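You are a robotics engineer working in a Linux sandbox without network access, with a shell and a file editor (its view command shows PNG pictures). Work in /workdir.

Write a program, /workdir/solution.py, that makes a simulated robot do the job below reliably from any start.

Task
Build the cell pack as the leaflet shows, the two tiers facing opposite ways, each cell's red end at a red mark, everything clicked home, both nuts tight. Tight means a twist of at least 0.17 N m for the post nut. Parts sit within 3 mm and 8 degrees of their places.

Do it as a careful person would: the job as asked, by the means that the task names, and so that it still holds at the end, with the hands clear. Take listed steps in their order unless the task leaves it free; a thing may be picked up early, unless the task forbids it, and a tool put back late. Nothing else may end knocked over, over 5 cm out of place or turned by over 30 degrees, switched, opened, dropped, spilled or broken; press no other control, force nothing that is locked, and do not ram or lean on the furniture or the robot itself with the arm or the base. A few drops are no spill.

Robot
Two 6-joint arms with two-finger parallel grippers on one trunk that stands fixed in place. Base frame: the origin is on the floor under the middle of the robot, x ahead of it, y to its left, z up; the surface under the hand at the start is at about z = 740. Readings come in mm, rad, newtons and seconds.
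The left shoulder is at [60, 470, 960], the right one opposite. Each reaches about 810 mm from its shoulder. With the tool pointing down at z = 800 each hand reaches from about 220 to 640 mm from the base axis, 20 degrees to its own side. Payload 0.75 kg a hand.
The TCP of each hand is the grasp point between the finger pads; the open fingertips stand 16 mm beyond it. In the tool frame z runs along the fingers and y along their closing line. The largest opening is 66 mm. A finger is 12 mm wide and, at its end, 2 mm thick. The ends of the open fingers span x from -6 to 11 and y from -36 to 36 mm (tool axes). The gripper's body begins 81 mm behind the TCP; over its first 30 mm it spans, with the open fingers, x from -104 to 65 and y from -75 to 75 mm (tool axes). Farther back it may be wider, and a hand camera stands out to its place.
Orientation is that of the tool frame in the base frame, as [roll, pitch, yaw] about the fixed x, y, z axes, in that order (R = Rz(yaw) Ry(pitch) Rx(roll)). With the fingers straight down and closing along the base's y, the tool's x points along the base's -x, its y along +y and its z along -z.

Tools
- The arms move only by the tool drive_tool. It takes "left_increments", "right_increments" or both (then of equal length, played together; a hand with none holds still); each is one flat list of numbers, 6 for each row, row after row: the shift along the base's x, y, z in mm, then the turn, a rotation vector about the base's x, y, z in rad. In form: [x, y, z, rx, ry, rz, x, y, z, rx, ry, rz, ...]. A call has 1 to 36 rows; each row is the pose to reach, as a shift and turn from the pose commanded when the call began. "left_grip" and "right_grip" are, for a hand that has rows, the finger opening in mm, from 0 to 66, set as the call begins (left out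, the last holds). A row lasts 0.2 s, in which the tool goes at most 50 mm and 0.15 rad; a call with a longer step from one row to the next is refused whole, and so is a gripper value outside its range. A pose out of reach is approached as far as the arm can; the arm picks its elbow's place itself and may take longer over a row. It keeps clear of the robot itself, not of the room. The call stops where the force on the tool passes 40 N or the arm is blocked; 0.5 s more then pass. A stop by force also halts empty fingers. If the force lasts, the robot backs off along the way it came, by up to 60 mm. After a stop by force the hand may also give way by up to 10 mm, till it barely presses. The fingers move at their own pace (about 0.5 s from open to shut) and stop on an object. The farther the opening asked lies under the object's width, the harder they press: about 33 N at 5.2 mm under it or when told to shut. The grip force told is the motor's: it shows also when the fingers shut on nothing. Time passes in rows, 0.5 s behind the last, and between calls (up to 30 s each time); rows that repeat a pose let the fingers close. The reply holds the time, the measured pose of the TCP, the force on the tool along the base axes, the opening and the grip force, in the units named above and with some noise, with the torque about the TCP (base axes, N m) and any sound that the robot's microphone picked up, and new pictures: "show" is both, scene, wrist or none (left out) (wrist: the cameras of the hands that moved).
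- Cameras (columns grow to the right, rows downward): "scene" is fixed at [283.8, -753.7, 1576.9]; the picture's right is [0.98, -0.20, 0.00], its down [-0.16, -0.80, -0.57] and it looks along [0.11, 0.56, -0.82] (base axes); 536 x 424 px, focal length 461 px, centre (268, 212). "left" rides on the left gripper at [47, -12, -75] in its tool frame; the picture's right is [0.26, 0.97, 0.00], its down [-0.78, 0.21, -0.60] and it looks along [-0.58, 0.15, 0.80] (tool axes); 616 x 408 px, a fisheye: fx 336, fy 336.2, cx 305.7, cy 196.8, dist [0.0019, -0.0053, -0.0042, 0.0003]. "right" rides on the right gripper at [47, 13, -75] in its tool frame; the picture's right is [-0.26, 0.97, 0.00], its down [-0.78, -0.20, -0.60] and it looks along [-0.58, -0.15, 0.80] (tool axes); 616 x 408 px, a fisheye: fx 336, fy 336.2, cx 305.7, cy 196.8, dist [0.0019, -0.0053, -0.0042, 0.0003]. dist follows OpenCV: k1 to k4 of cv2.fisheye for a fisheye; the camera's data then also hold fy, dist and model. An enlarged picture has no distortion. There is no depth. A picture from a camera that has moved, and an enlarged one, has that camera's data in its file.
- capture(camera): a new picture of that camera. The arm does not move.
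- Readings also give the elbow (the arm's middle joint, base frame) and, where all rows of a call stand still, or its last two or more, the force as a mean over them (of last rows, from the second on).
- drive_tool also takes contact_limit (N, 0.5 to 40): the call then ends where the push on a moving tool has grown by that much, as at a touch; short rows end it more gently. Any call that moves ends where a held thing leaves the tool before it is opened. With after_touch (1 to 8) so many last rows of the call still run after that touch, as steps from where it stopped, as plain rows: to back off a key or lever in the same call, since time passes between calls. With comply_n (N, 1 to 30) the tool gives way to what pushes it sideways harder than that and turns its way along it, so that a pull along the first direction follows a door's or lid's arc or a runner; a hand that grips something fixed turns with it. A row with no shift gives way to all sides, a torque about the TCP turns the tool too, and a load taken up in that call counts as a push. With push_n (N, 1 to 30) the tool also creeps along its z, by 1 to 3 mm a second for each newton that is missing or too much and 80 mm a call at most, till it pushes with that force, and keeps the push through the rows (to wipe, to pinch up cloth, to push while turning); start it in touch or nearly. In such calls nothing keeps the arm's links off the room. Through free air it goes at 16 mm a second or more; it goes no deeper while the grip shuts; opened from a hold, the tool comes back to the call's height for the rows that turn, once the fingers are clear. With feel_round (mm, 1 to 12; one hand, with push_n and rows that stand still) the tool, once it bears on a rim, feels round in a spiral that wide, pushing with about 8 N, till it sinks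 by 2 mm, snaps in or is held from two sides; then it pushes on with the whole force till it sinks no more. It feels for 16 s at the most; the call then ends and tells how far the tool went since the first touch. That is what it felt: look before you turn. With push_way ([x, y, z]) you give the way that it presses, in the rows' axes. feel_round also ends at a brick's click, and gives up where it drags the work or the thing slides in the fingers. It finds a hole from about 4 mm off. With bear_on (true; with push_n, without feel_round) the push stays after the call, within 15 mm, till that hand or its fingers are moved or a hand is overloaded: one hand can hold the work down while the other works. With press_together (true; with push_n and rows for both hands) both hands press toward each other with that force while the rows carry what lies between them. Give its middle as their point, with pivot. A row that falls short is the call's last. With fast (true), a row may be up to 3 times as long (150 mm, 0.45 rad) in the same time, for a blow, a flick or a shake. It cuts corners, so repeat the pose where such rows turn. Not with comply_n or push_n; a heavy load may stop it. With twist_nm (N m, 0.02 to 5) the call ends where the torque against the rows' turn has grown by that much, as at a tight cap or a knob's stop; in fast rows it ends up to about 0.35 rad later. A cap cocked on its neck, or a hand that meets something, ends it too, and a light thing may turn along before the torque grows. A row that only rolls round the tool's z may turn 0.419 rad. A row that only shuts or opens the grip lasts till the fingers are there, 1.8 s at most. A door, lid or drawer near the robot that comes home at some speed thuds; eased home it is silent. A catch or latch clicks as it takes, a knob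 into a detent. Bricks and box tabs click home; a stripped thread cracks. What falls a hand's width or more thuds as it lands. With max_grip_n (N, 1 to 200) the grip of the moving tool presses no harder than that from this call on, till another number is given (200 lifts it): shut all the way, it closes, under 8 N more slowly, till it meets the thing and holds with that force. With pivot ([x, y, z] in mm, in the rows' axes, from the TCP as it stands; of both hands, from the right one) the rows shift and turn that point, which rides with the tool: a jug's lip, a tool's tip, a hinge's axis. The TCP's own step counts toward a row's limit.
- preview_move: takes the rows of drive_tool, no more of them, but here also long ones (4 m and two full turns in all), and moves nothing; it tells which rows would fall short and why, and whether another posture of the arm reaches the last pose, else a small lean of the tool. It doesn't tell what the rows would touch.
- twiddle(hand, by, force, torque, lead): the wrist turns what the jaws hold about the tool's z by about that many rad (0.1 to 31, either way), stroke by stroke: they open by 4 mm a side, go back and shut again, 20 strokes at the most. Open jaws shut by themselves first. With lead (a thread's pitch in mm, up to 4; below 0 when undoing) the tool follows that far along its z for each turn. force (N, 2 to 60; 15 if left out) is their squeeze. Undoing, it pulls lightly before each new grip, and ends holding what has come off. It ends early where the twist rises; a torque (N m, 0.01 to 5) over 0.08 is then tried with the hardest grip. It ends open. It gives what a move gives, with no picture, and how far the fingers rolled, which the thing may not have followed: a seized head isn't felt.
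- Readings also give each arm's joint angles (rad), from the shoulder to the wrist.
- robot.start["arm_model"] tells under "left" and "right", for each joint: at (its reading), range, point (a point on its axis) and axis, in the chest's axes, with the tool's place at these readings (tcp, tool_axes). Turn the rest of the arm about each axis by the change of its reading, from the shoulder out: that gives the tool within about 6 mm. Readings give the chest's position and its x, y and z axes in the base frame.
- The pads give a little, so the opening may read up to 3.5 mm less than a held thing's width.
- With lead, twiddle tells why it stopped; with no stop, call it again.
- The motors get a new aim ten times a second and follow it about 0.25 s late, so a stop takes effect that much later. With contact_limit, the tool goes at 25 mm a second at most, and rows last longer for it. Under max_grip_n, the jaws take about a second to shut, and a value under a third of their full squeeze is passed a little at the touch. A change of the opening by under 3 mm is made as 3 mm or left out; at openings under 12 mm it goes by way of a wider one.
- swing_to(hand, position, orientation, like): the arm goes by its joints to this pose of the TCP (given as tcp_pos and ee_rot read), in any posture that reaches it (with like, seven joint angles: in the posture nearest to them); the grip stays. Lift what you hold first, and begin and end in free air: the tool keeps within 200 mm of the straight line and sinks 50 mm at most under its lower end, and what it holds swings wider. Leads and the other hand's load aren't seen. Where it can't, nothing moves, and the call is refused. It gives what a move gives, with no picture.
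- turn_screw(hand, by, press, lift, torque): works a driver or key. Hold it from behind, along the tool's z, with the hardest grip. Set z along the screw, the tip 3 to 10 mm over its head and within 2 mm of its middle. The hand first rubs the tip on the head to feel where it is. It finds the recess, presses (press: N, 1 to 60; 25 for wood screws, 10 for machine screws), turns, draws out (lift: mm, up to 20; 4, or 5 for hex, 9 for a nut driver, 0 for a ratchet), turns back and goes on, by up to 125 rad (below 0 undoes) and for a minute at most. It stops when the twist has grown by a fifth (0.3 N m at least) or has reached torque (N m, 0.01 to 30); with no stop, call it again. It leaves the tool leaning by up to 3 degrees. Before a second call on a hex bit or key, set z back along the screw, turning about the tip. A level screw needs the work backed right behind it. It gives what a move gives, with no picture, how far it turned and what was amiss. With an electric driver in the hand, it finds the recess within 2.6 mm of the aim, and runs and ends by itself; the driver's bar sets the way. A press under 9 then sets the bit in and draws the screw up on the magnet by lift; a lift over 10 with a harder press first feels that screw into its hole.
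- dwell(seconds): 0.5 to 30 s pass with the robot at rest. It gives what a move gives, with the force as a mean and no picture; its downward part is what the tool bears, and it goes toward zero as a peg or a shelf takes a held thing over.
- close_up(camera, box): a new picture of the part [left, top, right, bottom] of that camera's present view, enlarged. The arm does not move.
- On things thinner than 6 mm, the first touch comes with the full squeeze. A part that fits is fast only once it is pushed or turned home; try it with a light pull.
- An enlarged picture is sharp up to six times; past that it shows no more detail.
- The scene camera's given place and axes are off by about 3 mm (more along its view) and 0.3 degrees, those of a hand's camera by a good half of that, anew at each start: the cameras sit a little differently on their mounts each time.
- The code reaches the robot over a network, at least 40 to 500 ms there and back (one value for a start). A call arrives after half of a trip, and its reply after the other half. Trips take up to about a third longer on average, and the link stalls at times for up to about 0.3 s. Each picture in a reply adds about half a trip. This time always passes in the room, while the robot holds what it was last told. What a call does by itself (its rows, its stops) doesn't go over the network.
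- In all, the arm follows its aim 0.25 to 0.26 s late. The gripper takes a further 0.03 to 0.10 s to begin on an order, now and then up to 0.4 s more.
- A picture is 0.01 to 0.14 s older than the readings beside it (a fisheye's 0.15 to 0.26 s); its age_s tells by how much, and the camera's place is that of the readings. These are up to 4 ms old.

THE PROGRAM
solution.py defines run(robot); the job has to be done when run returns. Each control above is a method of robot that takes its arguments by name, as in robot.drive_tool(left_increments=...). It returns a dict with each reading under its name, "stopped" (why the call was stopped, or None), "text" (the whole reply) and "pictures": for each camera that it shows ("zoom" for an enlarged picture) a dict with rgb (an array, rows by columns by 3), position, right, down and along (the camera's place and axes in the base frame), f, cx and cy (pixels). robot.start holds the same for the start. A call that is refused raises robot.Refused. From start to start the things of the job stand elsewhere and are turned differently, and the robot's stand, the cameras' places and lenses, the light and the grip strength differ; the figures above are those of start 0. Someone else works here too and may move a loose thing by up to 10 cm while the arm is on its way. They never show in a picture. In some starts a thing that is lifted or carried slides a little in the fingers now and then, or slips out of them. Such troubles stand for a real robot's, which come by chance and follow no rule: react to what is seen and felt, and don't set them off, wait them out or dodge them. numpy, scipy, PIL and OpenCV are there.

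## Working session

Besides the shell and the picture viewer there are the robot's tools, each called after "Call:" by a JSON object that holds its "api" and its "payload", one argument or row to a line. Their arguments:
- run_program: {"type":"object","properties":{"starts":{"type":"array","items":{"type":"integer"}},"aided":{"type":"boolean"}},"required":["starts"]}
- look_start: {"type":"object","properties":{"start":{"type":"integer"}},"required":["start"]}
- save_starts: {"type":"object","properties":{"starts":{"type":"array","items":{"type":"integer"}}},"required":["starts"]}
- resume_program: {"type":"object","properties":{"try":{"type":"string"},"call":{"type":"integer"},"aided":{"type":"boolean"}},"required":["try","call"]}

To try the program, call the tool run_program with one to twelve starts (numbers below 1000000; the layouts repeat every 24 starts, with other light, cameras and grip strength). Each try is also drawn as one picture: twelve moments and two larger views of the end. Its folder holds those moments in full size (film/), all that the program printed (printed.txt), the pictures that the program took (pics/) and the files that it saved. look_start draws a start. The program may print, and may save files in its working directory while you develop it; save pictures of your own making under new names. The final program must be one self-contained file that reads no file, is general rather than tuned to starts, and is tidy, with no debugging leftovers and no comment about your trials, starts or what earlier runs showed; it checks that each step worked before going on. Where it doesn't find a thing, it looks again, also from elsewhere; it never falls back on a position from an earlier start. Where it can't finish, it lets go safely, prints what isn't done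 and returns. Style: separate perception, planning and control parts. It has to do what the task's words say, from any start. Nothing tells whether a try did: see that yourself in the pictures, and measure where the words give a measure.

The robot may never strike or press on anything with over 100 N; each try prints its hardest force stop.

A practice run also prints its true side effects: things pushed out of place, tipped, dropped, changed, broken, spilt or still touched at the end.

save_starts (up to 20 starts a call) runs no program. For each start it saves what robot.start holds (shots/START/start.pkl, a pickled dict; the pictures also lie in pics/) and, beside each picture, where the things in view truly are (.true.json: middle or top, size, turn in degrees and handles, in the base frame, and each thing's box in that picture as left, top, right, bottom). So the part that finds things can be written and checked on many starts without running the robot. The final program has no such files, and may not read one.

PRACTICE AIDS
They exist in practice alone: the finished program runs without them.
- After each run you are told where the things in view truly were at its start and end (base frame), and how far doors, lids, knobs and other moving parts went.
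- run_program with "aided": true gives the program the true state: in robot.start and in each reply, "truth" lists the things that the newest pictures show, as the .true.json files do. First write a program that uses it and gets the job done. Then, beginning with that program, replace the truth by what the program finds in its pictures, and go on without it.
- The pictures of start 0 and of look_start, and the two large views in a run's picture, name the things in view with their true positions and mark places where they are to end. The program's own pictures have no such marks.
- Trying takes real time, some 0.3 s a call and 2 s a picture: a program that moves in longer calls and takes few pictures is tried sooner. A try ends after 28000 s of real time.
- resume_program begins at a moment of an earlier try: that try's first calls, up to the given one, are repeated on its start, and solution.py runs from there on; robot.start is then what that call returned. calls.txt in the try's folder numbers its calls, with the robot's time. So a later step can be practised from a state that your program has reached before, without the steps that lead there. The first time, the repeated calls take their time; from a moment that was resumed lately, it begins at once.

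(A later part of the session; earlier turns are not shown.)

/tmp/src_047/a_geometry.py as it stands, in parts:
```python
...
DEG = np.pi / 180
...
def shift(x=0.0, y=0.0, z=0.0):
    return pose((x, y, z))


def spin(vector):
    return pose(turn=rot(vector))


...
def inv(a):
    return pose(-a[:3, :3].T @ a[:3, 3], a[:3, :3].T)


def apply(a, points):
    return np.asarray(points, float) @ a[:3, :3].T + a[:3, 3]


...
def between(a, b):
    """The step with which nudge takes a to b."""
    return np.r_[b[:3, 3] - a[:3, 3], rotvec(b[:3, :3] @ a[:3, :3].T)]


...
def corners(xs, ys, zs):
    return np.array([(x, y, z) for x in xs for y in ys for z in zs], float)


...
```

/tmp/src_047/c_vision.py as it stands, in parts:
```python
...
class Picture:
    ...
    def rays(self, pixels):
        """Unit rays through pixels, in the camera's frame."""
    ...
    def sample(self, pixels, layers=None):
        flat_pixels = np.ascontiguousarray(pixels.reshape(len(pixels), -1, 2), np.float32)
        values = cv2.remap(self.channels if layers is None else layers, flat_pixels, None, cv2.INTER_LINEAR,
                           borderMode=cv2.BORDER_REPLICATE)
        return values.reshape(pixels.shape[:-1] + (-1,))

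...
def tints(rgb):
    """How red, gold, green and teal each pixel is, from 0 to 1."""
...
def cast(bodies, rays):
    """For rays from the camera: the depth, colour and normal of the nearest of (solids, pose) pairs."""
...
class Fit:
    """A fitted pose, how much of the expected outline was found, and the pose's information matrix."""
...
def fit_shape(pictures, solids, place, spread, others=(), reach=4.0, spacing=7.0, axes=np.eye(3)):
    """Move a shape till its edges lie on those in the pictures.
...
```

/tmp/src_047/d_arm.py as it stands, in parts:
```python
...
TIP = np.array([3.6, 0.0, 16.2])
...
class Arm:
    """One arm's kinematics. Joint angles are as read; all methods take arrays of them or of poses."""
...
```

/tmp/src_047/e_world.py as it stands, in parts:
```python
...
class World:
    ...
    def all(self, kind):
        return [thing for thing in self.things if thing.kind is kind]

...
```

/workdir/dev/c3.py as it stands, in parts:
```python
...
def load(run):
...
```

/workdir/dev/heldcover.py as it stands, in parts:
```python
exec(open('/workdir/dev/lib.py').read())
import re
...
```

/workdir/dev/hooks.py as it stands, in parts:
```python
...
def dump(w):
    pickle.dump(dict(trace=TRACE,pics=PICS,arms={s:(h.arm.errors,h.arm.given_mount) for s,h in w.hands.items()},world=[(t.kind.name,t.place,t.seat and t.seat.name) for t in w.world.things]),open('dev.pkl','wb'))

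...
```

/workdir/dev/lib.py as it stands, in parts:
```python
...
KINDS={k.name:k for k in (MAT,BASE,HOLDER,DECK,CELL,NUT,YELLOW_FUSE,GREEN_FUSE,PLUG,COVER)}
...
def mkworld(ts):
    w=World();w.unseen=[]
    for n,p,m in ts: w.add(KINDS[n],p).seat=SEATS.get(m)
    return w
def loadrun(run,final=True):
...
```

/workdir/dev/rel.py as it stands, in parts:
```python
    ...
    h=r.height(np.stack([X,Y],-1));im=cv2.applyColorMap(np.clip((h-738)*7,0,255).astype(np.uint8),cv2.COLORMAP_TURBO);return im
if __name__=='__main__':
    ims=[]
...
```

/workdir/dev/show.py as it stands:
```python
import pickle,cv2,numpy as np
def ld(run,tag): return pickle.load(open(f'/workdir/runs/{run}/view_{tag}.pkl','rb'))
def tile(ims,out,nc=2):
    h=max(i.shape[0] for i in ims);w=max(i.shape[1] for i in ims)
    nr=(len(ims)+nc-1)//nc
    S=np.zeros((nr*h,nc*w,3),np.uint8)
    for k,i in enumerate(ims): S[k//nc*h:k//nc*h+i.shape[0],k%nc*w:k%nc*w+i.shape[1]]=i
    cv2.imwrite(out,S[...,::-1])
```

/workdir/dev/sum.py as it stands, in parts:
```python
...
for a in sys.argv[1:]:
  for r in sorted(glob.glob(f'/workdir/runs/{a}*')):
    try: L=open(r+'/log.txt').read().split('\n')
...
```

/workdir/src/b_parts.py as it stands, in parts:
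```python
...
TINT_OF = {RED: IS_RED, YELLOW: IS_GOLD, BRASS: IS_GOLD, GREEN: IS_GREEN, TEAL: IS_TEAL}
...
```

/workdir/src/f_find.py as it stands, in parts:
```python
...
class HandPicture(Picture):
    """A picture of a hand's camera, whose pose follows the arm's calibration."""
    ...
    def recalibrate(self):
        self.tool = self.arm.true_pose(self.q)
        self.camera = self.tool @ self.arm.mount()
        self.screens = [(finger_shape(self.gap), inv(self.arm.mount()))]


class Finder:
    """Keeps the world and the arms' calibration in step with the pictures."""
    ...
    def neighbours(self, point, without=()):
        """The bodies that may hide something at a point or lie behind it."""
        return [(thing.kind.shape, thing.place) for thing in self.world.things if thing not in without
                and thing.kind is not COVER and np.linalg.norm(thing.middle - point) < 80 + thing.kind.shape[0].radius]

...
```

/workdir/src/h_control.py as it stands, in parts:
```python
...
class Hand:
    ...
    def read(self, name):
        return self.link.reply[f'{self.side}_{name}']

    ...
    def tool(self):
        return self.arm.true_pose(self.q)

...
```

View /workdir/v/a.png

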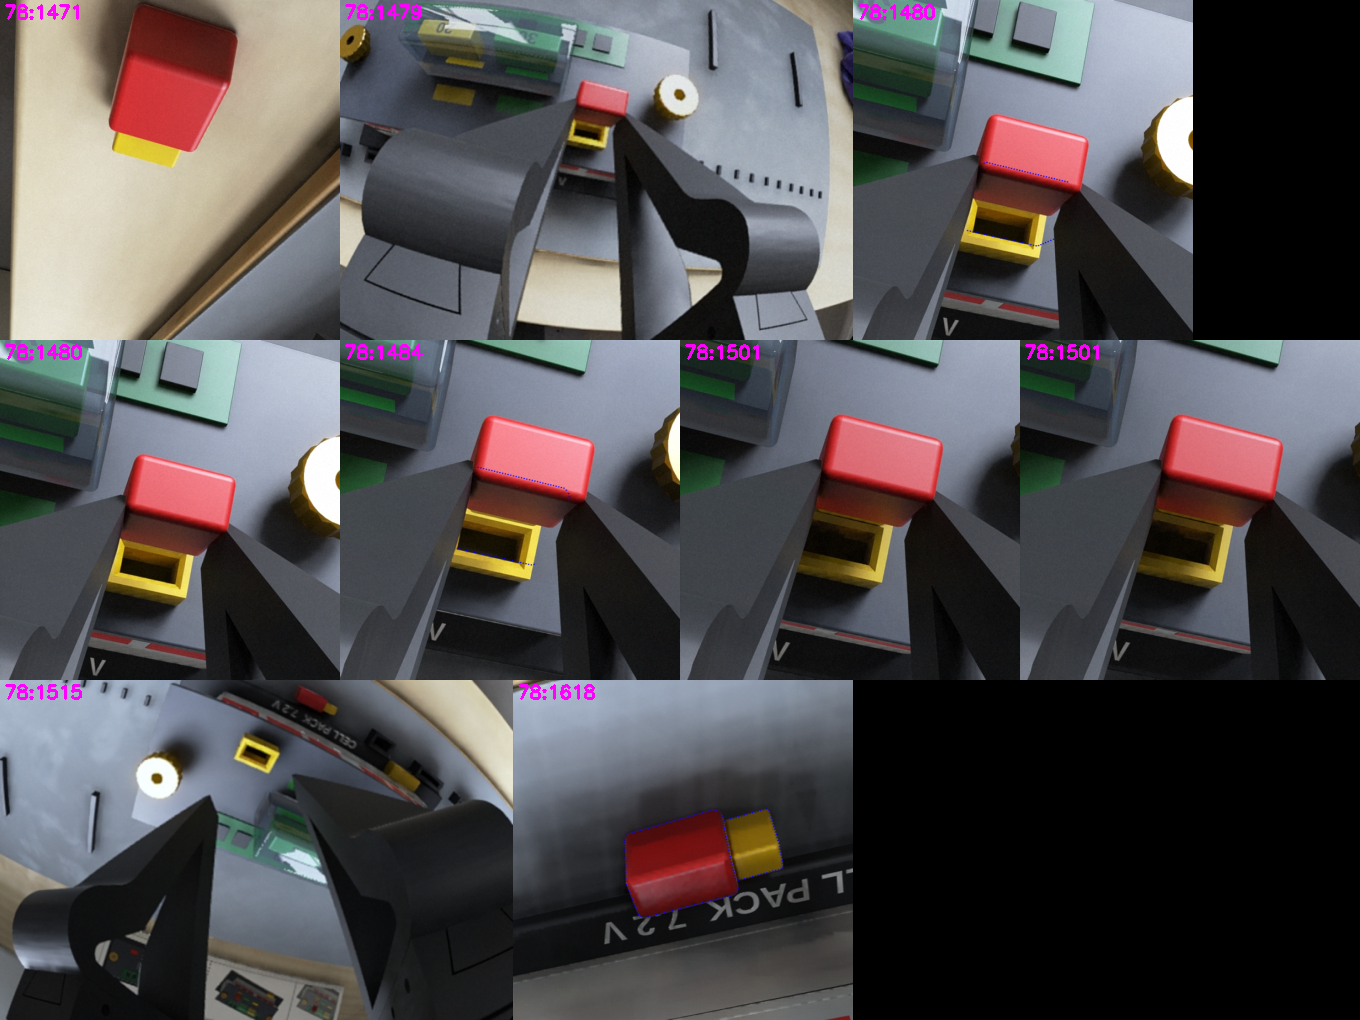

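```bash
cd /workdir; cat src/f_find.py
```

```text
# =====================================================================================
# Perception: finding the parts
# =====================================================================================

class HandPicture(Picture):
    """A picture of a hand's camera, whose pose follows the arm's calibration."""

    def __init__(self, data, arm, q, gap):
        super().__init__(data)
        self.arm, self.q, self.gap = arm, q, gap
        self.recalibrate()

    def recalibrate(self):
        self.tool = self.arm.true_pose(self.q)
        self.camera = self.tool @ self.arm.mount()
        self.screens = [(finger_shape(self.gap), inv(self.arm.mount()))]


class Finder:
    """Keeps the world and the arms' calibration in step with the pictures."""

    def __init__(self, world, arms):
        self.world, self.calibration = world, Calibration(arms)

    def sight_fingers(self, picture):
        """Learn from the fingertips in a picture how the camera sits on the hand."""
        picture.screens = []
        fit = fit_shape([picture], fingertip_shape(picture.gap), picture.tool, [2, 2, 2, 0.004, 0.004, 0.004], spacing=4)
        if fit.share > 0.5:
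            fit.place, turn = inv(picture.tool) @ fit.place, np.kron(np.eye(2), picture.tool[:3, :3])
            fit.information = turn.T @ fit.information @ turn
            self.calibration.add_sighting(picture.arm, None, picture.arm.mount(), fit, None)
            self.calibration.solve(1)
        picture.recalibrate()

    def fit_level(self, picture, thing, reach=None, swing=3):
        """Fit one of the large level parts, where it is expected or within a reach (along x and y) and a swing (degrees) of that."""
        shape, others, guesses = thing.kind.shape, self.world.bodies(without=[thing]), [thing.place]
        if thing.kind is BASE:
            shape, others = self.world.pack_shape(), self.world.bodies(without=self.world.pack())
        if reach is not None:
            top = thing.place[2, 3] + (7 if thing.kind is DECK else max(s.points[:, 2].max() for s in shape if s.radius > 80))
            strips = int(reach[1] / 70) + 1
            guesses = [search_shape(picture, shape, shift(y=reach[1] * (2 * k + 1 - strips) / strips) @ thing.place, top, (70 + swing, 125),
                                    (reach[0], reach[1] / strips), np.arange(-swing, swing + 1, 3) * DEG, 2.0)[1] for k in range(strips)]
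        fits = [fit_shape([picture], shape, guess, [10, 10, 10, 0.07, 0.07, 0.07], others, 4 if reach is None else 6) for guess in guesses]
        best = max(fits, key=lambda fit: fit.share * min(fit.count, 100))
        best = fit_shape([picture], shape, best.place, [10, 10, 10, 0.07, 0.07, 0.07], others, 2)
        return best if best.share > 0.6 and best.count > 60 else None

    def sight(self, picture, thing, reach=None):
        """Measure a large level part and improve the calibration by it. Returns its pose as this picture has it, or None."""
        fit = self.fit_level(picture, thing, reach)
        if fit is None:
            return None
        seen = inv(picture.camera) @ fit.place
        if thing.landmark is None:
            thing.landmark = self.calibration.add_place(flat(*fit.place[:2, 3], thing.place[2, 3], heading(fit.place[:, 0])))
        self.calibration.add_sighting(picture.arm, picture.q, picture.camera, fit, thing.landmark)
        self.calibration.solve(2)
        for other in self.world.things:
            if other.landmark is not None:
                other.place = self.calibration.places[other.landmark]
        picture.recalibrate()
        return picture.camera @ seen

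    def ground(self, points, radius=0):
        """The level of the table, the mat or a large part under points: the highest within a radius, or for one below 0 the lowest."""
        x, y, _ = np.moveaxis(apply(inv(self.world.the(MAT).place), points), -1, 0)
        level = np.where((MAT_SPAN[0][0] < x) & (x < MAT_SPAN[0][1]) & (np.abs(y) < MAT_SPAN[1][1]), MAT_Z, TABLE_Z)
        return np.maximum(level, self.world.platforms().height(points, radius))[()]

    def on_table(self, points, margin=0):
        x, y, _ = np.moveaxis(apply(inv(self.world.the(MAT).place), points), -1, 0)
        return (x > TABLE_SPAN[0][0] - margin) & (x < MAT_SPAN[0][1]) & (np.abs(y) < TABLE_SPAN[1][1]) & ((y > -440) | (x < -20))

    def neighbours(self, point, without=()):
        """The bodies that may hide something at a point or lie behind it."""
        return [(thing.kind.shape, thing.place) for thing in self.world.things if thing not in without
                and thing.kind is not COVER and np.linalg.norm(thing.middle - point) < 80 + thing.kind.shape[0].radius]

    def refit(self, picture, kind, place, without=(), reach=3.0, height_doubt=1.0):
        """Fit a small part near a pose. The fit's share is lessened where the part's tint is missing."""
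        others = self.neighbours(place[:3, 3], without)
        fit = fit_shape([picture], kind.shape, place, [5, 5, height_doubt, 0.15, 0.15, 0.15], others, reach, spacing=5)
        fit.share *= min(1.0, 1.3 * self.tinted_share(picture, kind, fit.place, others)[0])
        return fit

    def measure(self, picture, thing):
        """Fit a small part in an enlarged picture, which also tells its height and how it leans.

        A fuse's blades show faintly, so of its poses the one counts that explains the most edges, not the one that hides them.
        """
        def fitted(place):
            for reach in (4, 1.5):
                fit = self.refit(picture, kind, self.grounded(picture, kind, place), [thing], reach, 4)
                place = fit.place
            return fit

        def variants(place, steps):
            middle = apply(place, kind.shape[0].middle)
            return [shift(*middle + step[:3]) @ spin(step[3:]) @ shift(*-middle) @ place for step in steps]

        def best_of(places):
            return max(map(fitted, places), key=lambda fit: fit.share * (fit.count if bladed else 1))

        kind, sight, bladed = thing.kind, thing.middle - picture.camera[:3, 3], thing.kind in FUSES
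        steps = np.vstack([np.r_[sight * 8 / sight[2], 0, 0, 0], np.eye(6)[3:] * 0.45])
        best = fitted(thing.place)
        if bladed or (best.share < kind.convincing + 0.1 and kind.tints):
            best = best_of([best.place, self.identify(picture, kind, picture.pixels(thing.middle), [thing]).place])
        for _ in range(3):
            if bladed:
                best = best_of([best.place] + variants(best.place, [np.r_[0, 0, 0, np.pi * best.place[:3, 0]]]))
            if best.share > kind.convincing + 0.1:
                break
            before, best = best, best_of([best.place] + variants(best.place, np.vstack([steps, -steps])))
            if best.share < before.share + 0.03:
                break
        return best

    def grounded(self, picture, kind, place):
        """A pose moved along the line of sight till the part neither floats nor lies under the ground."""
        points, sight = apply(place, kind.skin), place[:3, 3] - picture.camera[:3, 3]
        over_lowest, over_highest = ((points[:, 2] - self.ground(points, radius)).min() for radius in (-4, 2))
        if kind is COVER:
            over_lowest = max(over_lowest, points[:, 2].min() - MAT_Z)
        return shift(*sight * (max(-2 - over_lowest, 0) - max(over_highest - 4, 0)) / sight[2]) @ place

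    def tinted_share(self, picture, kind, place, others):
        """Of each coloured piece of a part, the least share that has its tint where it shows, and the least share that shows."""
        view, coloured, showing = inv(picture.camera), 1.0, 1.0
        for solid, core, tint in zip(kind.shape, kind.cores, kind.tints):
            pixels = picture.pixels(apply(place, core))
            rays = picture.rays(pixels)
            depth, colour, _ = cast([(kind.shape, view @ place)], rays)
            shows = picture.inside(pixels, 3) & (cast(picture.screens + [(solids, view @ at) for solids, at in others], rays)[0] > depth - 3)
            own, showing = shows & (colour == solid.colour).all(1), min(showing, shows.mean())
            if own.mean() > 0.25:
                rgb = picture.sample(pixels[own], picture.rgb)
                glare = 0.7 * ramp(rgb[:, :2].min(1) / max(np.quantile(picture.rgb[::4, ::4, :2].min(2), 0.998), 200), 0.8, 0.9)
                coloured = min(coloured, float(np.maximum(tints(rgb[None])[0, :, tint], glare).mean()))
        return coloured, showing

    def identify(self, picture, kind, pixel, without=()):
        """The best fit of a kind of part to the patch of colour at a pixel."""
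        line = picture.on_level(np.tile(pixel, (40, 1)), np.linspace(MAT_Z + 88, MAT_Z + 10, 40)[:, None])
        grounds = self.ground(line, -1)
        ground = grounds[np.argmax(np.r_[line[:-1, 2] < grounds[:-1] + 10, True])]
        point = picture.on_level(pixel, ground + 10)
        nearby = [([solid for solid in with_tints(solids, kind.tints) if apply(at, solid.points)[:, 2].max() > ground - 3], at)
                  for solids, at in self.neighbours(point, without)]
        size, fits = kind.shape[0].radius + 14, []
        for rest in kind.rests:
            yaws = [0] if kind is NUT and abs(rest[2, 2]) > 0.9 else np.arange(0, 360, 15) * DEG
            guess = search_shape(picture, kind.shape, shift(*point[:2], ground) @ rest, ground + 10, (size, size), (22, 22), yaws, 1.5, nearby)[1]
            middle = apply(guess, kind.shape[0].middle)
            for turn in (0,) if kind is CELL or len(yaws) == 1 else (0, np.pi):
                fits.append(self.refit(picture, kind, flat(*middle, turn) @ shift(*-middle) @ guess, without))
                fits[-1].share *= 1 if rest is kind.rests[0] else 0.9
        best = max(fits, key=lambda fit: fit.share)
        return self.refit(picture, kind, self.grounded(picture, kind, best.place), without, 1.5)

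    def recheck(self, picture, thing):
        """A new fit of a known small part, or None if too little of it shows."""
        if picture.scale(thing.middle) < 0.9 or self.tinted_share(picture, thing.kind, thing.place, self.neighbours(thing.middle, [thing]))[1] < 0.6:
            return None
        fit = self.refit(picture, thing.kind, thing.place, [thing])
        if fit.share < 0.7:
            again = self.refit(picture, thing.kind, self.refit(picture, thing.kind, thing.place, [thing], 8.0).place, [thing])
            fit = again if again.share > fit.share else fit
        return fit

    def crowded(self, kind, place):
        """Whether a part would be inside another one."""
        return any(solid.distance(apply(inv(at) @ place, kind.cores[0])).min() < 0
                   for solids, at in self.neighbours(place[:3, 3]) if solids is not MAT.shape for solid in solids)

    def discover(self, picture, free):
        """Yield the kind and fit of each coloured part that lies on the pixels that are free for its tint."""
        free = free & (tints(picture.rgb) > 0.5)
        pixels = np.argwhere(free.any(2))[:, ::-1]
        points = picture.on_level(pixels, MAT_Z + 5)
        usable = picture.clear(pixels) & self.on_table(points, 30) & (np.linalg.norm(points - picture.camera[:3, 3], axis=1) < 380)
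        free[pixels[~usable, 1], pixels[~usable, 0]] = False
        for alike in ((CELL,), (PLUG,), (GREEN_FUSE,), (YELLOW_FUSE, NUT)):
            kinds = [kind for kind in alike if not self.world.used_up(kind)]
            while kinds:
                _, labels, sizes, middles = cv2.connectedComponentsWithStats(free[..., kinds[0].tints[0]].astype(np.uint8))
                k = 1 + sizes[1:, 4].argmax() if len(sizes) > 1 else 0
                if not k or sizes[k, 4] < (300 if CELL in kinds else 110) * picture.scale(picture.on_level(middles[k], MAT_Z)) ** 2:
                    break
                fit, kind = max(((self.identify(picture, kind, middles[k]), kind) for kind in kinds), key=lambda pair: pair[0].share)
                covered = picture.silhouette(kind.shape, fit.place, 3.0)
                if fit.share > 0.55 and self.tinted_share(picture, kind, fit.place, [])[1] > 0.6 and (covered & (labels == k)).any():
                    yield kind, fit
                    free[covered] = False
                else:
                    free[labels == k] = False

    @staticmethod
    def account_for(picture, free, thing, place):
        """Strike out of the pixels that are free for each tint those of a known thing; a seated plate hides what is under it."""
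        if thing.kind not in LARGE:
            free[picture.silhouette(thing.kind.shape, place, 4.0)] = False
            return
        if thing.seat:
            free[picture.silhouette(thing.kind.shape[:1], place, 0)] = True
        for tint in range(free.shape[2]):
            free[picture.silhouette(with_tints(thing.kind.shape, [tint]), place, 4.0), tint] = False

    def scan(self, picture):
        """Refit the coloured loose parts that a picture shows, add those that are new and forget those that are gone."""
        world, free, doubtful = self.world, np.ones((picture.height, picture.width, 4), bool), []
        for thing in world.pack() + [thing for thing in world.things if thing not in world.pack()]:
            fit = self.recheck(picture, thing) if thing.kind.tints and thing.loose else None
            if fit is not None and fit.share < 0.5:
                doubtful.append(thing)
                world.things.remove(thing)
            elif thing.kind not in (MAT, COVER):
                self.account_for(picture, free, thing, thing.place if fit is None else fit.place)
                if fit is not None and fit.share * fit.count > 0.7 * thing.evidence:
                    thing.place, thing.evidence = fit.place, fit.share * fit.count
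        for kind, fit in self.discover(picture, free):
            if not self.crowded(kind, fit.place):
                same = [old for old in doubtful if old.kind is kind and np.linalg.norm(old.place[:3, 3] - fit.place[:3, 3]) < 30]
                thing = doubtful.pop(doubtful.index(same[0])) if same else Thing(kind, fit.place)
                thing.place, thing.evidence = fit.place, fit.share * fit.count
                world.things.append(thing)
        for thing in doubtful:
            if not self.crowded(thing.kind, thing.place) and self.tinted_share(picture, thing.kind, thing.place, self.neighbours(thing.middle))[0] > 0.3:
                world.things.append(thing)

    def track_pack(self, picture, reach=4.0):
        """Measure where the pack stands. Returns whether it was found."""
        pack = self.world.pack()
        shape, others, place = self.world.pack_shape(), self.world.bodies(without=pack), pack[0].place
        fit = Fit(flat(*place[:2, 3], MAT_Z, heading(place[:, 0])))
        for limit, spread in ((reach, [5, 5, 1, 0.005, 0.005, 0.03]), (1.5, [2, 2, 2, 0.01, 0.01, 0.02])):
            fit = fit_shape([picture], shape, fit.place, spread, others, limit)
        if fit.share > 0.5 and fit.count > 40:
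            self.world.move_pack(fit.place)
            return True
        return False

    def fit_held(self, picture, thing):
        """Fit the part that is between the fingers: it can only have slid and turned in their plane.

        The clear cover has so many edges that it seems to fit wherever it is tried, so it is tried only where it was.
        """
        others, axes, best = self.neighbours(thing.middle, [thing]), picture.tool[:3, :3], Fit(thing.place)
        for slid, turned in ((0, 0), (4, 0), (8, 0), (2, 0.2), (2, -0.2))[:1 if thing.kind is COVER else None]:
            about = shift(*apply(picture.tool, TIP))
            fit = Fit(shift(z=-slid) @ about @ spin(axes[:, 1] * turned) @ inv(about) @ thing.place)
            for reach in (4, 1.5):
                fit = fit_shape([picture], thing.kind.shape, fit.place, [2, 1, 1, 0.03, 0.1, 0.03], others, reach, 5, axes)
            best = max(best, fit, key=lambda one: one.share)
            if best.share > thing.kind.convincing + 0.1:
                break
        return best

    def fit_seated(self, picture, thing, above=0.0):
        """Fit a part that is in its seat or about a height above it. Returns the fit, and the part's pose in the seat's frame."""
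        home, others = self.world.the(BASE).place @ thing.seat.home, self.neighbours(thing.middle, [thing])
        fits = [fit_shape([picture], thing.kind.shape, shift(z=z) @ home, [0.3, 0.3, 4, 0.02, 0.02, 0.01], others, 2.5, 5)
                for z in {0.0, above / 2, above}]
        best = max(fits, key=lambda fit: fit.share)
        return best, inv(home) @ best.place

    def open_side(self, picture, cover):
        """Light through the cover's open side crosses one wall only. Returns how much bluer it is through its top than through its foot."""
        view, (width, length, height) = inv(picture.camera), COVER_SIZE
        pixels = corners(np.arange(0, picture.width, 4), np.arange(0, picture.height, 4), [0])[:, :2]
        rays, rgb = picture.rays(pixels), picture.sample(pixels, cv2.blur(picture.rgb, (5, 5))) + 1.0
        behind = cast(picture.screens + [(solids, view @ at) for solids, at in self.world.bodies([cover])], rays)[1]

        def through(solids):
            return np.isfinite(cast([(solids, view @ cover.place)], rays)[0])

        def face(z, inset):
            return through([mark(around(0, width - inset), around(0, length - inset), z, SMOKE)])

        blue = np.full(len(pixels), np.nan)
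        for ground in (MAT_BLUE, WOOD):
            over = (behind == ground).all(1)
            if (over & ~through(COVER.shape)).sum() > 100:
                tint = np.log(rgb[:, 2] / rgb[:, 0])
                blue[over] = tint[over] - np.median(tint[over & ~through(COVER.shape)])
        foot, top = (blue[face(z, 6) & ~face(height - z, 0) & np.isfinite(blue)] for z in (0, height))
        squarely = abs(unit(cover.middle - picture.camera[:3, 3]) @ cover.place[:3, 2])
        return ramp(squarely, 0.25, 0.5) * (np.quantile(top, 0.75) - np.quantile(foot, 0.75)) if min(len(foot), len(top)) > 40 else 0.0

    def bare_grounds(self, picture):
        """Masks of the pixels that show no known thing: over the table and mat together, over the mat, and over the table."""
        mat, size = self.world.the(MAT), (picture.width, picture.height)
        pixels = np.stack(np.meshgrid(np.arange(1.5, picture.width, 4), np.arange(1.5, picture.height, 4)), -1)
        shown = picture.clear(pixels) & self.on_table(picture.on_level(pixels, TABLE_Z), -4)
        on_mat = self.ground(picture.on_level(pixels, MAT_Z - 4)) > TABLE_Z
        free = cv2.dilate(tints(picture.rgb)[..., (IS_GREEN, IS_TEAL)].max(2), np.ones((5, 5))) < 0.7
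        for thing in self.world.things:
            if thing.kind is not COVER:
                free &= ~picture.silhouette(thing.kind.shape[2:] if thing is mat else thing.kind.shape, thing.place, 3.5)
        return [free & (cv2.erode(cv2.resize(mask.astype(np.uint8), size), np.ones((9, 9), np.uint8)) > 0)
                for mask in (shown, shown & on_mat, shown & ~on_mat)]

    def search_cover(self, pictures, middle, reach):
        """The likeliest poses of the clear cover within a reach of a point: where its bluish haze and its outlines show together."""
        step, masks, found = 1.5, [self.bare_grounds(picture) for picture in pictures], []
        xs, ys = (middle[k] + np.arange(-reach[k] - 50, reach[k] + 50, step) for k in (0, 1))

        @lru_cache(maxsize=None)
        def field(of, level):
            grid = np.stack(np.broadcast_arrays(xs[:, None], ys, level), -1)
            fields, worths = zip(*(of(picture, shown[0] if of is edge_field else shown[1:], grid) for picture, shown in zip(pictures, masks)))
            return sum(fields) / (sum(worths) + 0.7)[..., None]

        for rest, ground in product(COVER.rests[:2] + COVER.rests[3:], (MAT_Z, TABLE_Z)):
            sizes, yaws = np.abs(rest[:3, :3]) @ COVER_SIZE, np.arange(0, 180, 4) * DEG
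            seen = np.dstack([field(edge_field, ground + sizes[2]) + 0.7 * field(edge_field, ground), field(haze_field, MAT_Z + 6)])
            best, turned = np.zeros(seen.shape[:2], np.float32), np.zeros(seen.shape[:2])
            for yaw in yaws:
                template = rectangle_template(sizes[:2], yaw, step)
                match = sum(cv2.filter2D(seen[..., k], -1, template[..., k], borderType=cv2.BORDER_CONSTANT) for k in range(3))
                best, turned = np.maximum(best, match), np.where(match > best, yaw, turned)
            for _ in range(2):
                row, column = np.unravel_index(best.argmax(), best.shape)
                place = flat(xs[row], ys[column], ground, turned[row, column]) @ rest
                points = apply(place, COVER.skin)
                if 0.15 < np.mean(np.abs(self.ground(points) - ground) < 5):
                    found.append((best[row, column], place))
                best[np.hypot(xs[:, None] - xs[row], ys - ys[column]) < 60] = 0
        return sorted(found, key=lambda pair: -pair[0])

    def open_ground(self, depth):
        """Spots where a loose part may lie, from left to right, between the table's front edge and a depth behind it."""
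        spots = apply(self.world.the(MAT).place, corners(TABLE_SPAN[0][0] + np.arange(5, depth, 30), np.arange(-540, 541, 30), [0]))
        spots = spots[self.on_table(spots) & (self.ground(spots, 20) <= MAT_Z)]
        return spots[np.argsort(-spots[:, 1])]

    @staticmethod
    def shows_well(picture, spots):
        """Whether a picture would show the whole of a part at each spot."""
        ring = spots[:, None] + 27 * turns(2, np.arange(6) * np.pi / 3)[:, :, 0]
        return picture.clear(picture.pixels(ring)).all(1) & (np.linalg.norm(spots - picture.camera[:3, 3], axis=1) < 330)
```

```bash
cd /workdir; cat src/c_vision.py; cat dev/lib.py
```

```text
# =====================================================================================
# Perception: pictures, and fitting the parts' shapes to them
# =====================================================================================

class Picture:
    """One picture with its lens, the best known pose of its `camera`, and the `screens` that hide a part of it."""

    def __init__(self, data):
        self.rgb, self.screens = data['rgb'], []
        self.height, self.width = self.rgb.shape[:2]
        self.focal = np.array([data['f'], data.get('fy', data['f'])], float)
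        self.centre = np.array([data['cx'], data['cy']], float) - 0.5
        self.dist = np.array(data['dist']) if data.get('model') == 'fisheye' else None
        axes = np.array([data['right'], data['down'], data['along']]).T
        self.camera = pose(data['position'], Rotation.from_matrix(axes).as_matrix())
        self._channels = None

    def _bent(self, angle):
        return angle * np.polyval(np.r_[self.dist[::-1], 1], angle ** 2)

    def project(self, points):
        """Pixels of points that are given in the camera's frame."""
        if self.dist is None:
            return points[..., :2] / np.maximum(points[..., 2:], 1e-3) * self.focal + self.centre
        off = np.maximum(np.linalg.norm(points[..., :2], axis=-1, keepdims=True), 1e-9)
        angle = np.minimum(np.arctan2(off, points[..., 2:]), 1.5)
        return points[..., :2] / off * self._bent(angle) * self.focal + self.centre

    def rays(self, pixels):
        """Unit rays through pixels, in the camera's frame."""
        plane = (np.asarray(pixels, float) - self.centre) / self.focal
        if self.dist is None:
            return unit(np.concatenate([plane, np.ones_like(plane[..., :1])], -1))
        bent = np.maximum(np.linalg.norm(plane, axis=-1, keepdims=True), 1e-9)
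        angle = bent
        for _ in range(4):
            angle = angle + bent - self._bent(angle)
        return np.concatenate([plane / bent * np.sin(angle), np.cos(angle)], -1)

    def pixels(self, points):
        return self.project(apply(inv(self.camera), points))

    def on_level(self, pixels, z):
        """Where the rays through pixels meet the level z."""
        rays = self.rays(pixels) @ self.camera[:3, :3].T
        return self.camera[:3, 3] + rays * (z - self.camera[2, 3]) / np.minimum(rays[..., 2:], -1e-3)

    def inside(self, pixels, border=0):
        return ((pixels >= border) & (pixels <= np.array([self.width, self.height]) - 1 - border)).all(-1)

    @property
    def channels(self):
        """Brightness, red against green, and yellow against blue."""
        if self._channels is None:
            self._channels = opponent(cv2.GaussianBlur(self.rgb.astype(np.float32), (0, 0), 0.7))
        return self._channels

    def sample(self, pixels, layers=None):
        flat_pixels = np.ascontiguousarray(pixels.reshape(len(pixels), -1, 2), np.float32)
        values = cv2.remap(self.channels if layers is None else layers, flat_pixels, None, cv2.INTER_LINEAR,
                           borderMode=cv2.BORDER_REPLICATE)
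        return values.reshape(pixels.shape[:-1] + (-1,))

    def clear(self, pixels, others=()):
        """Whether pixels lie in the picture, beside the screens and beside other (solids, pose) pairs."""
        bodies = self.screens + [(solids, inv(self.camera) @ place) for solids, place in others]
        return self.inside(pixels) & np.isinf(cast(bodies, self.rays(pixels.reshape(-1, 2)))[0]).reshape(pixels.shape[:-1])

    def scale(self, point):
        """Pixels for each mm at a point."""
        return self.focal[0] / np.linalg.norm(point - self.camera[:3, 3])

    def silhouette(self, solids, place, margin):
        """A mask of the pixels on a shape or within a margin (mm) of it."""
        mask = np.zeros((self.height, self.width), np.uint8)
        for solid in solids:
            ends = solid.edges[:, :2]
            points = apply(place, np.linspace(ends[:, 0], ends[:, 1], int(solid.radius / 12) + 2).reshape(-1, 3))
            points = points[(points - self.camera[:3, 3]) @ self.camera[:3, 2] > 10]
            if len(points):
                outline = cv2.convexHull(np.clip(self.pixels(points), -2000, 3000).round().astype(np.int32))
                cv2.fillConvexPoly(mask, outline, 1)
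                if margin:
                    cv2.polylines(mask, [outline], True, 1, int(2 * margin * self.scale(points.mean(0))) + 1)
        return mask > 0


def opponent(rgb):
    r, g, b = np.moveaxis(np.asarray(rgb, np.float32), -1, 0)
    return np.stack([(r + g + b) / 3, r - g, (r + g) / 2 - b], -1)


def tints(rgb):
    """How red, gold, green and teal each pixel is, from 0 to 1."""
    hue, saturation, value = cv2.split(cv2.cvtColor(np.asarray(rgb, np.float32) / 255, cv2.COLOR_RGB2HSV))
    saturation, wood = saturation * (1 + ramp(value, 0.93, 1)), 0.25 * ramp(hue, 50, 42) + 0.12 * ramp(hue, 39, 35)
    return ramp(value, 0.1, 0.18)[..., None] * np.stack([
        ramp(np.abs(wrap(hue + 3, 360)), 24, 16) * ramp(saturation, 0.2, 0.4),
        ramp(np.abs(hue - 48), 20, 15) * ramp(saturation - wood, 0.25, 0.4),
        ramp(np.abs(hue - 134), 32, 22) * ramp(saturation, 0.12, 0.3),
        ramp(np.abs(hue - 184), 18, 12) * ramp(saturation, 0.25, 0.42)], -1).astype(np.float32)


def cast(bodies, rays):
    """For rays from the camera: the depth, colour and normal of the nearest of (solids, pose) pairs."""
    depth = np.full(len(rays), np.inf)
    colour = np.tile(np.array(GROUND, float), (len(rays), 1))
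    normal = np.zeros((len(rays), 3))
    for solids, place in bodies:
        origin, local = inv(place)[:3, 3], rays @ place[:3, :3]
        for solid in solids:
            towards = solid.middle - origin
            near = np.flatnonzero(towards @ towards - (local @ towards) ** 2 < solid.radius ** 2)
            if len(near):
                far, facing = solid.hit(origin, local[near])
                nearer = far < depth[near]
                chosen = near[nearer]
                depth[chosen], colour[chosen] = far[nearer], solid.colour
                normal[chosen] = facing[nearer] @ place[:3, :3].T
    return depth, colour, normal


def visible_edges(picture, solids, place, others=(), spacing=7.0):
    """Points on the edges of a shape that show in a picture.

    `place` and the poses in `others` are in the camera's frame. Returns the points (shape's frame),
    the edges' normals in the picture and the change of colour that is expected across them.
    """
    edges = np.concatenate([solid.edges for solid in solids if solid.traced])
    sight = edges[:, 0] - inv(place)[:3, 3]
    front = np.einsum('ij,ikj->ik', sight, edges[:, 2:]) < 0
    sharp = np.einsum('ij,ij->i', edges[:, 2], edges[:, 3]) < 0.5
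    edges = edges[(front[:, 0] != front[:, 1]) | (sharp & front[:, 0])]
    ends = apply(place, edges[:, :2])
    length = np.linalg.norm(np.diff(picture.project(ends), axis=1)[:, 0], axis=1)
    counts = np.where((length > 2.5) & (ends[:, :, 2].min(1) > 5), np.clip(length / spacing, 1, 60), 0).astype(int)
    which = np.repeat(np.arange(len(edges)), counts)
    part = (np.arange(len(which)) - np.repeat(np.cumsum(counts) - counts, counts) + 0.5) / counts[which]
    along = edges[which, 1] - edges[which, 0]
    points = edges[which, 0] + along * part[:, None]
    pixels = picture.project(apply(place, points))
    keep = picture.inside(pixels, 4)
    points, pixels, along = points[keep], pixels[keep], along[keep]
    tangent = unit(picture.project(apply(place, points + 0.1 * unit(along))) - pixels)
    normal = np.stack([-tangent[:, 1], tangent[:, 0]], 1)
    probes = np.concatenate([pixels + side * normal for side in (-0.8, 0.8, -3, 3)])
    depth, colour, facing = (v.reshape((4, len(points)) + v.shape[1:])
                             for v in cast([(solids, place), *others], picture.rays(probes)))
    own = np.linalg.norm(apply(place, points), axis=1)
    change = opponent(colour[1]) - opponent(colour[0])
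    distinct = (np.abs(change).sum(1) > 1) | (np.einsum('ij,ij->i', facing[0], facing[1]) < 0.7)
    hidden = (colour == FINGER).all(2).any(0) | (np.maximum(depth[0], depth[1]) < own - 1) \
        | (np.abs(depth[:2] - own).min(0) > 0.012 * own + 1)
    keep = distinct & ~hidden
    return points[keep], normal[keep], change[keep]


def match_edges(picture, pixels, normal, change, reach):
    """How far along its normal each edge point really lies (pixels), and how clearly it shows (0 to 1)."""
    steps = np.arange(-np.ceil(reach) - 2, np.ceil(reach) + 3)
    tangent = np.stack([normal[:, 1], -normal[:, 0]], 1)
    grid = pixels[:, None, None] + steps[:, None, None] * normal[:, None, None] \
        + np.array([-2, 0, 2])[:, None] * tangent[:, None, None]
    profile = picture.sample(grid).mean(2)
    slope = (profile[:, 2:] - profile[:, :-2]) / 2
    tinted = np.linalg.norm(change[:, 1:], axis=1) > 45
    signed = np.abs(change[:, 0]) > 70
    by_light = np.where(signed[:, None], slope[..., 0] * np.sign(change[:, :1]), np.abs(slope[..., 0]))
    by_light = by_light - np.linalg.norm(slope[..., 1:], axis=-1)
    strength = np.where(tinted[:, None], np.einsum('ijk,ik->ij', slope[..., 1:], unit(change[:, 1:])), by_light)
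    left, middle, right = strength[:, :-2], strength[:, 1:-1], strength[:, 2:]
    clarity = np.where((middle >= left) & (middle > right) & (middle > 1.5), middle / (np.abs(middle) + 8), 0)
    best = (clarity * np.exp(-0.7 * (steps[2:-2] / reach) ** 2)).argmax(1)
    left, middle, right, clarity = (v[np.arange(len(best)), best] for v in (left, middle, right, clarity))
    offset = steps[2:-2][best] + 0.5 * (left - right) / np.minimum(left - 2 * middle + right, -1e-6)
    return np.where(clarity > 0, offset, 0), clarity, tinted


class Fit:
    """A fitted pose, how much of the expected outline was found, and the pose's information matrix."""

    def __init__(self, place, share=0.0, count=0, information=None):
        self.place, self.share, self.count = place, share, count
        self.information = np.zeros((6, 6)) if information is None else information


def fit_shape(pictures, solids, place, spread, others=(), reach=4.0, spacing=7.0, axes=np.eye(3)):
    """Move a shape till its edges lie on those in the pictures.

    `spread` is how far the guess `place` may be off (six standard deviations, along and about `axes`),
    `reach` how far the search for edges begins (mm).
    """
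    guess, prior = place, np.kron(np.eye(2), axes) / np.square(spread) @ np.kron(np.eye(2), axes).T
    result = Fit(place)
    for stage in (1.0, 0.7, 0.4, 0.2, 0.1):
        found = []
        for picture in pictures:
            view = inv(picture.camera)
            points, normal, change = visible_edges(picture, solids, view @ place,
                                                   [(s, view @ p) for s, p in others] + picture.screens, spacing)
            if len(points):
                seen = apply(view @ place, points)
                scale = picture.focal[0] / np.median(np.linalg.norm(seen, axis=1))
                pixels, limit = picture.project(seen), max(2.5, reach * stage * scale)
                offset, clarity, tinted = match_edges(picture, pixels, normal, change, limit)
                found.append((picture, points, normal, (pixels * normal).sum(1) + offset,
                              clarity * np.where(tinted, 1, 0.4), np.where(tinted, 1, 0.4), limit))
        if not found:
            return Fit(guess)
        for inner in range(4):
            matrix, vector, good, total, count = np.zeros((6, 6)), np.zeros(6), 0.0, 0.0, 0
            for picture, points, normal, target, weight, worth, limit in found:
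                world = apply(place, points)
                pixels = picture.pixels(world)
                rate = np.stack([((picture.pixels(world + 0.01 * e) - pixels) * normal).sum(1) for e in np.eye(3)], 1)
                rate = np.hstack([rate, np.cross(world - place[:3, 3], rate)]) / 0.01
                miss = target - (pixels * normal).sum(1)
                trust = weight / (1 + (miss / max(0.8, limit / (2 + inner))) ** 2) ** 2 / 4
                matrix += rate.T @ (rate * trust[:, None])
                vector += rate.T @ (trust * miss)
                close = (np.abs(miss) < 1.5) & (weight > 0)
                good, total, count = good + worth[close].sum(), total + worth.sum(), count + int(close.sum())
            place = nudge(place, np.linalg.solve(matrix + prior, vector + prior @ between(place, guess)))
        result = Fit(place, good / total, count, matrix)
    return result


def search_shape(picture, solids, place, level, size, reach, yaws, step, others=()):
    """Slide and turn a shape on its level till its colours match the picture's best. Returns the match and the pose.

    `size` is half the shape's extent and `reach` how far it may slide (both along x and y). `others` are left out of the picture.
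    """
    def grid(half):
        xs, ys = (np.arange(-n, n + 1) * step for n in np.ceil(np.array(half) / step))
        return np.stack(np.broadcast_arrays(xs[:, None] + place[0, 3], ys + place[1, 3], level), -1)

    def looks(rgb, known):
        light = rgb.mean(-1)
        light = (light - np.median(light[known])) / 250 if known.any() else 0 * light
        return (np.dstack([tints(rgb), light]) * known[..., None]).astype(np.float32)

    def correlate(a, b):
        return sum(cv2.matchTemplate(a[..., k], b[..., k], cv2.TM_CCORR) for k in range(a.shape[2]))

    view, window = inv(picture.camera), grid(size)
    pixels = picture.pixels(grid(np.add(size, reach)))
    known = picture.clear(pixels, others)
    seen = looks(picture.sample(pixels, picture.rgb).astype(np.float32), known)
    energy = correlate((seen ** 2).sum(-1, keepdims=True), np.ones(window.shape[:2] + (1,), np.float32))
    rays, best = unit(apply(view, window).reshape(-1, 3)), (-1.0, place)
    for yaw in yaws:
        turned = nudge(place, np.r_[0, 0, 0, 0, 0, yaw])
        drawn = looks(cast([(solids, view @ turned)], rays)[1].reshape(window.shape), np.ones(window.shape[:2], bool))
        match = correlate(seen, drawn) / np.sqrt((np.maximum(energy, 0) + 0.3 * (drawn ** 2).sum()) * (drawn ** 2).sum() + 1e-6)
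        at = np.unravel_index(match.argmax(), match.shape)
        if match[at] > best[0]:
            best = float(match[at]), shift(*((at - (np.array(match.shape) - 1) / 2) * step)) @ turned
    return best


def crisp_edges(picture):
    """For each pixel the slope of the logarithm of its warm light, at a fine scale and at a coarse one."""
    light = np.log(picture.rgb.astype(np.float32) @ np.float32([0.65, 0.35, 0]) + 20)
    return np.dstack([cv2.GaussianBlur(light, (0, 0), blur) for blur in (0.8, 2.4)])


def edge_field(picture, shown, grid):
    """On a level grid, how crisp an edge the picture has and its doubled angle, as a vector; and how well each point shows."""
    pixels = picture.pixels(grid)
    known = picture.inside(pixels, 4) & (picture.sample(pixels, shown.astype(np.float32))[..., 0] > 0.99)
    down, across = np.gradient(picture.sample(pixels, crisp_edges(picture)), axis=(0, 1))
    fine, coarse = np.moveaxis(down ** 2 + across ** 2, -1, 0)
    noise = 6 * np.median(fine[known]) if known.any() else 1.0
    crisp = np.maximum(fine - coarse, 0) / (fine + noise) / (fine + 1e-12)
    field = np.dstack([down[..., 0] ** 2 - across[..., 0] ** 2, 2 * down[..., 0] * across[..., 0]]) * crisp[..., None]
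    worth = known * ramp(np.linalg.norm(grid - picture.camera[:3, 3], axis=-1), 450, 250)
    return (field * worth[..., None]).astype(np.float32), worth.astype(np.float32)


def haze_field(picture, grounds, grid):
    """On a level grid, how much bluer a picture is than the bare `grounds` (masks) are; and how well each point shows."""
    pixels = picture.pixels(grid)
    rgb = picture.sample(pixels, cv2.blur(picture.rgb, (3, 3))) + 5.0
    blue, haze, known = np.log(rgb[..., 2] / rgb[..., 0]), np.zeros(grid.shape[:2]), np.zeros(grid.shape[:2])
    worth = picture.inside(pixels, 4) * ramp(np.linalg.norm(grid - picture.camera[:3, 3], axis=-1), 450, 250)
    for ground in grounds:
        over = (picture.sample(pixels, ground.astype(np.float32))[..., 0] > 0.99) & (worth > 0)
        if over.sum() > 400:
            haze[over], known[over] = np.clip(blue[over] - np.median(blue[over]), -0.05, 0.12), worth[over]
    return (haze * known)[..., None].astype(np.float32), known.astype(np.float32)


def rectangle_template(sizes, yaw, step):
    """The edge field of a rectangle, and its haze against its surroundings."""
    half = int((np.hypot(*sizes) / 2 + 14) / step)
    points = np.stack(np.mgrid[-half:half + 1, -half:half + 1], -1) * step @ turns(2, yaw)[:2, :2]
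    beyond = np.abs(points) - np.array(sizes) / 2 + 0.5
    sides = np.exp(-(beyond / 1.5) ** 2) * (beyond[..., ::-1] < 0)
    sides /= np.sqrt(sides.sum((0, 1)))
    weight = (sides[..., 0] - sides[..., 1]) / sides.sum()
    inside, outside = beyond.max(-1) < 0, np.abs(beyond.max(-1) - 10) < 4
    haze = 3 * (inside / inside.sum() - 0.7 * outside / outside.sum())
    return np.dstack([weight * np.cos(2 * yaw), weight * np.sin(2 * yaw), haze]).astype(np.float32)
import sys,glob;sys.path.insert(0,'/workdir/dev')
from show import *
for f in sorted(glob.glob('/workdir/src/*.py')): exec(compile(open(f).read(),f,'exec'))
np.set_printoptions(precision=2,suppress=True,linewidth=160)
_s=open('/workdir/dev/fitmodel.py').read();exec(_s[_s.index('def overlay'):])
def repic(d,arm=None,gap=66):
    p=Picture.__new__(Picture);p.__dict__.update(d);p._channels=None;p.screens=[(finger_shape(gap),inv(arm.mount()))] if arm else []
    return p
def load_x1(run):
    LOG,SAVE,E,P=pickle.load(open(f'/workdir/runs/{run}/x1.pkl','rb'));A={};pics=[]
    for s in E: A[s]=Arm(s,E[s][1]);A[s].errors=E[s][0]
    for s,q,g,d in SAVE:
        if s in A: p=repic(d,A[s],g);p.camera=A[s].true_pose(p.q)@A[s].mount();pics.append(p)
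    return A,pics,P
def topview(pics,frame,xs,ys,z,step):
    X,Y=np.meshgrid(np.arange(xs[1],xs[0],-step),np.arange(ys[1],ys[0],-step),indexing='ij');W=apply(frame,np.stack([X,Y,0*X+z],-1))
    out=np.zeros(X.shape+(3,),np.uint8);best=np.zeros(X.shape)
    for p in pics:
        px=p.pixels(W);d=p.camera[:3,3]-W;r=np.linalg.norm(d,axis=-1);sc=(d[...,2]/r)**4/r*p.clear(px)*p.focal[0]
        m=sc>best;out[m]=p.sample(px,p.rgb)[m];best[m]=sc[m]
    for x in range(int(np.ceil(xs[0]/50))*50,int(xs[1]),50): cv2.putText(out,str(x),(0,int((xs[1]-x)/step)+4),0,.4,(255,0,255));out[int((xs[1]-x)/step),::6]=(255,0,255)
    for y in range(int(np.ceil(ys[0]/50))*50,int(ys[1]),50): cv2.putText(out,str(y),(int((ys[1]-y)/step),10),0,.4,(255,0,255));out[::6,min(int((ys[1]-y)/step),out.shape[1]-1)]=(255,0,255)
    return out
KINDS={k.name:k for k in (MAT,BASE,HOLDER,DECK,CELL,NUT,YELLOW_FUSE,GREEN_FUSE,PLUG,COVER)}
SEATS={s.name:s for s in LEAFLET}
def mkworld(ts):
    w=World();w.unseen=[]
    for n,p,m in ts: w.add(KINDS[n],p).seat=SEATS.get(m)
    return w
def loadrun(run,final=True):
    run=sorted(glob.glob(f'/workdir/runs/{run}*'))[0];D=pickle.load(open(run+'/dev.pkl','rb'));A={};pics=[]
    for s,(e,g) in D['arms'].items(): A[s]=Arm(s,g);A[s].errors=e
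    F=[f for f in sorted(glob.glob(run+'/pics/*.png'),key=lambda f:int(f.split('/')[-1].split('_')[0])) if '/000_' not in f]
    for k,d in enumerate(D['pics']):
        p=HandPicture.__new__(HandPicture);p.__dict__.update(d);p._channels=None
        if final: p.arm=A[d['side']]
        else: p.arm=Arm(d['side'],d['given']);p.arm.errors=d['errors']
        p.rgb=cv2.imdecode(d['png'],1) if 'png' in d else cv2.imread(F[k])[...,::-1].copy()
        p.recalibrate();pics.append(p)
    return A,pics,mkworld(D['world'])
def truth_of(run,when='start'):
    pass
def draw(p,W,scale=1,skip=()):
    im=cv2.resize(p.rgb,None,fx=scale,fy=scale,interpolation=cv2.INTER_CUBIC) if scale!=1 else p.rgb.copy();v=inv(p.camera)
    for t in W.things:
        if t.kind is MAT or t.kind in skip: continue
        pts,n,ch=visible_edges(p,t.kind.shape,v@t.place,p.screens,5)
        for u in (p.project(apply(v@t.place,pts))+.5)*scale-.5: cv2.circle(im,tuple(np.round(u*16).astype(int)),10,(255,0,255) if t.kind is NUT else (0,0,255),-1,cv2.LINE_AA,4)
    return im
def desc(t): return '%s(%.0f %.0f %.0f y%.0f e%.0f)'%(t.kind.name[:4],*t.middle,heading(t.place[:,0 if t.kind in(CELL,NUT,BASE,HOLDER,DECK,MAT) else 1])/DEG,t.evidence)
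```

```bash
cd /workdir; cat > dev/held.py <<'E'
# held.py KIND RUN... : every hypothesis of the held fits
exec(open('/workdir/dev/lib.py').read())
def helds(run,names):
    d=sorted(glob.glob(f'/workdir/runs/{run}*'))[0];T=pickle.load(open(d+'/dev.pkl','rb'))['trace'];H={t[0]:t[5] for t in T}
    A,pics,W=loadrun(run,False)
    for p in pics:
        n=H.get(p.number-1)
        if p.dist is None and n in names:
            w=mkworld(p.world);t=min(w.all(KINDS[n]),key=lambda t:np.linalg.norm(t.middle-p.tool[:3,3]))
            if np.linalg.norm(t.middle-p.tool[:3,3])<40: yield p,w,t,A
if __name__=='__main__':
  out=[]
  for run in [r.split('/')[-1] for a in sys.argv[2:] for r in sorted(glob.glob(f'/workdir/runs/{a}*'))]:
    for p,w,t,A in helds(run,sys.argv[1].split(',')):
        p._channels=None;out.append((run,{k:v for k,v in p.__dict__.items() if k!='png'},w.things.index(t)))
  import copy
  for run,d,k in out: d['arm']=(d['arm'].side,d['arm'].given_mount,d['arm'].errors);d['screens']=None;d['rgb']=cv2.imencode('.png',d['rgb'])[1]
  pickle.dump(out,open('/tmp/held_%s.pkl'%sys.argv[1][:4],'wb'));print(len(out))
E
python3 dev/held.py plug 046 047 050; python3 dev/held.py 'yellow fuse,green fuse' 046 047 050; ls runs | cut -c1-3 | uniq -c | tail -12
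```

```text
125
181
      1 039
      4 040
      8 041
      8 042
      8 043
      1 044
     10 045
      1 046
     12 047
      2 048
      2 049
     12 050
```

```bash
cd /workdir; cat > dev/held2.py <<'E'
exec(open('/workdir/dev/lib.py').read())
def loadheld(name):
    for run,d,k in pickle.load(open('/tmp/held_%s.pkl'%name,'rb')):
        p=HandPicture.__new__(HandPicture);p.__dict__.update(d);s,g,e=d['arm'];p.arm=Arm(s,g);p.arm.errors=e;p.rgb=cv2.imdecode(d['rgb'],1);p.recalibrate()
        w=mkworld(p.world);t=w.things[k];t.held=True;yield run,p,w,t
def six(a,b): return between(a,b)*[1,1,1,57.3,57.3,57.3]
def overlap(F,p,t,place):
    kind=t.kind;px=corners(np.arange(0,p.width,4),np.arange(0,p.height,4),[0])[:,:2];rays=p.rays(px);v=inv(p.camera)
    col=cast([(kind.shape,v@place)]+p.screens+[(s,v@a) for s,a in F.neighbours(t.middle,[t])],rays)[1]
    want=np.array([TINT_OF.get(tuple(c.astype(int)))==kind.tints[0] for c in col]);own=np.isfinite(cast([(kind.shape[:1],v@place)],rays)[0])&want
    seen=tints(p.sample(px,p.rgb)[None])[0,:,kind.tints[0]]
    return seen[own].sum()/(own.sum()+seen[~want].sum()+1e-6)
if __name__=='__main__':
  for run,p,w,t in loadheld(sys.argv[1]):
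    F=Finder(w,[p.arm]);others,axes=F.neighbours(t.middle,[t]),p.tool[:3,:3];R=np.kron(np.eye(2),axes.T);res=[]
    for slid,turned in ((0,0),(4,0),(8,0),(2,.2),(2,-.2)):
        about=shift(*apply(p.tool,TIP));fit=Fit(shift(z=-slid)@about@spin(axes[:,1]*turned)@inv(about)@t.place)
        for reach in (4,1.5): fit=fit_shape([p],t.kind.shape,fit.place,[2,1,1,.03,.1,.03],others,reach,5,axes)
        res.append((fit.share,fit.count,overlap(F,p,t,fit.place),R@six(t.place,fit.place)))
    print(run[:3],run[9:],p.number,'tilt%.0f'%(np.arccos(-p.tool[2,2])/DEG),' | '.join('%.2f %d o%.2f (%.1f %.1f %.0f)'%(s,c,o,d[0],d[2],d[4]) for s,c,o,d in res[:3]+res[3:]*(res[0][0]<.8)))
E
python3 dev/held2.py plug | grep "^050" | cut -c1-200 | head -70
```

```text
Traceback (most recent call last):
  File "/workdir/dev/held2.py", line 20, in <module>
    print(run[:3],run[9:],p.number,'tilt%.0f'%(np.arccos(-p.tool[2,2])/DEG),' | '.join('%.2f %d o%.2f (%.1f %.1f %.0f)'%(s,c,o,d[0],d[2],d[4]) for s,c,o,d in res[:3]+res[3:]*(res[0][0]<.8)))
                                                                                                                                                                      ~~~~~~~^^~~~~~~~~~~~~~
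TypeError: can't multiply sequence by non-int of type 'numpy.bool'
```

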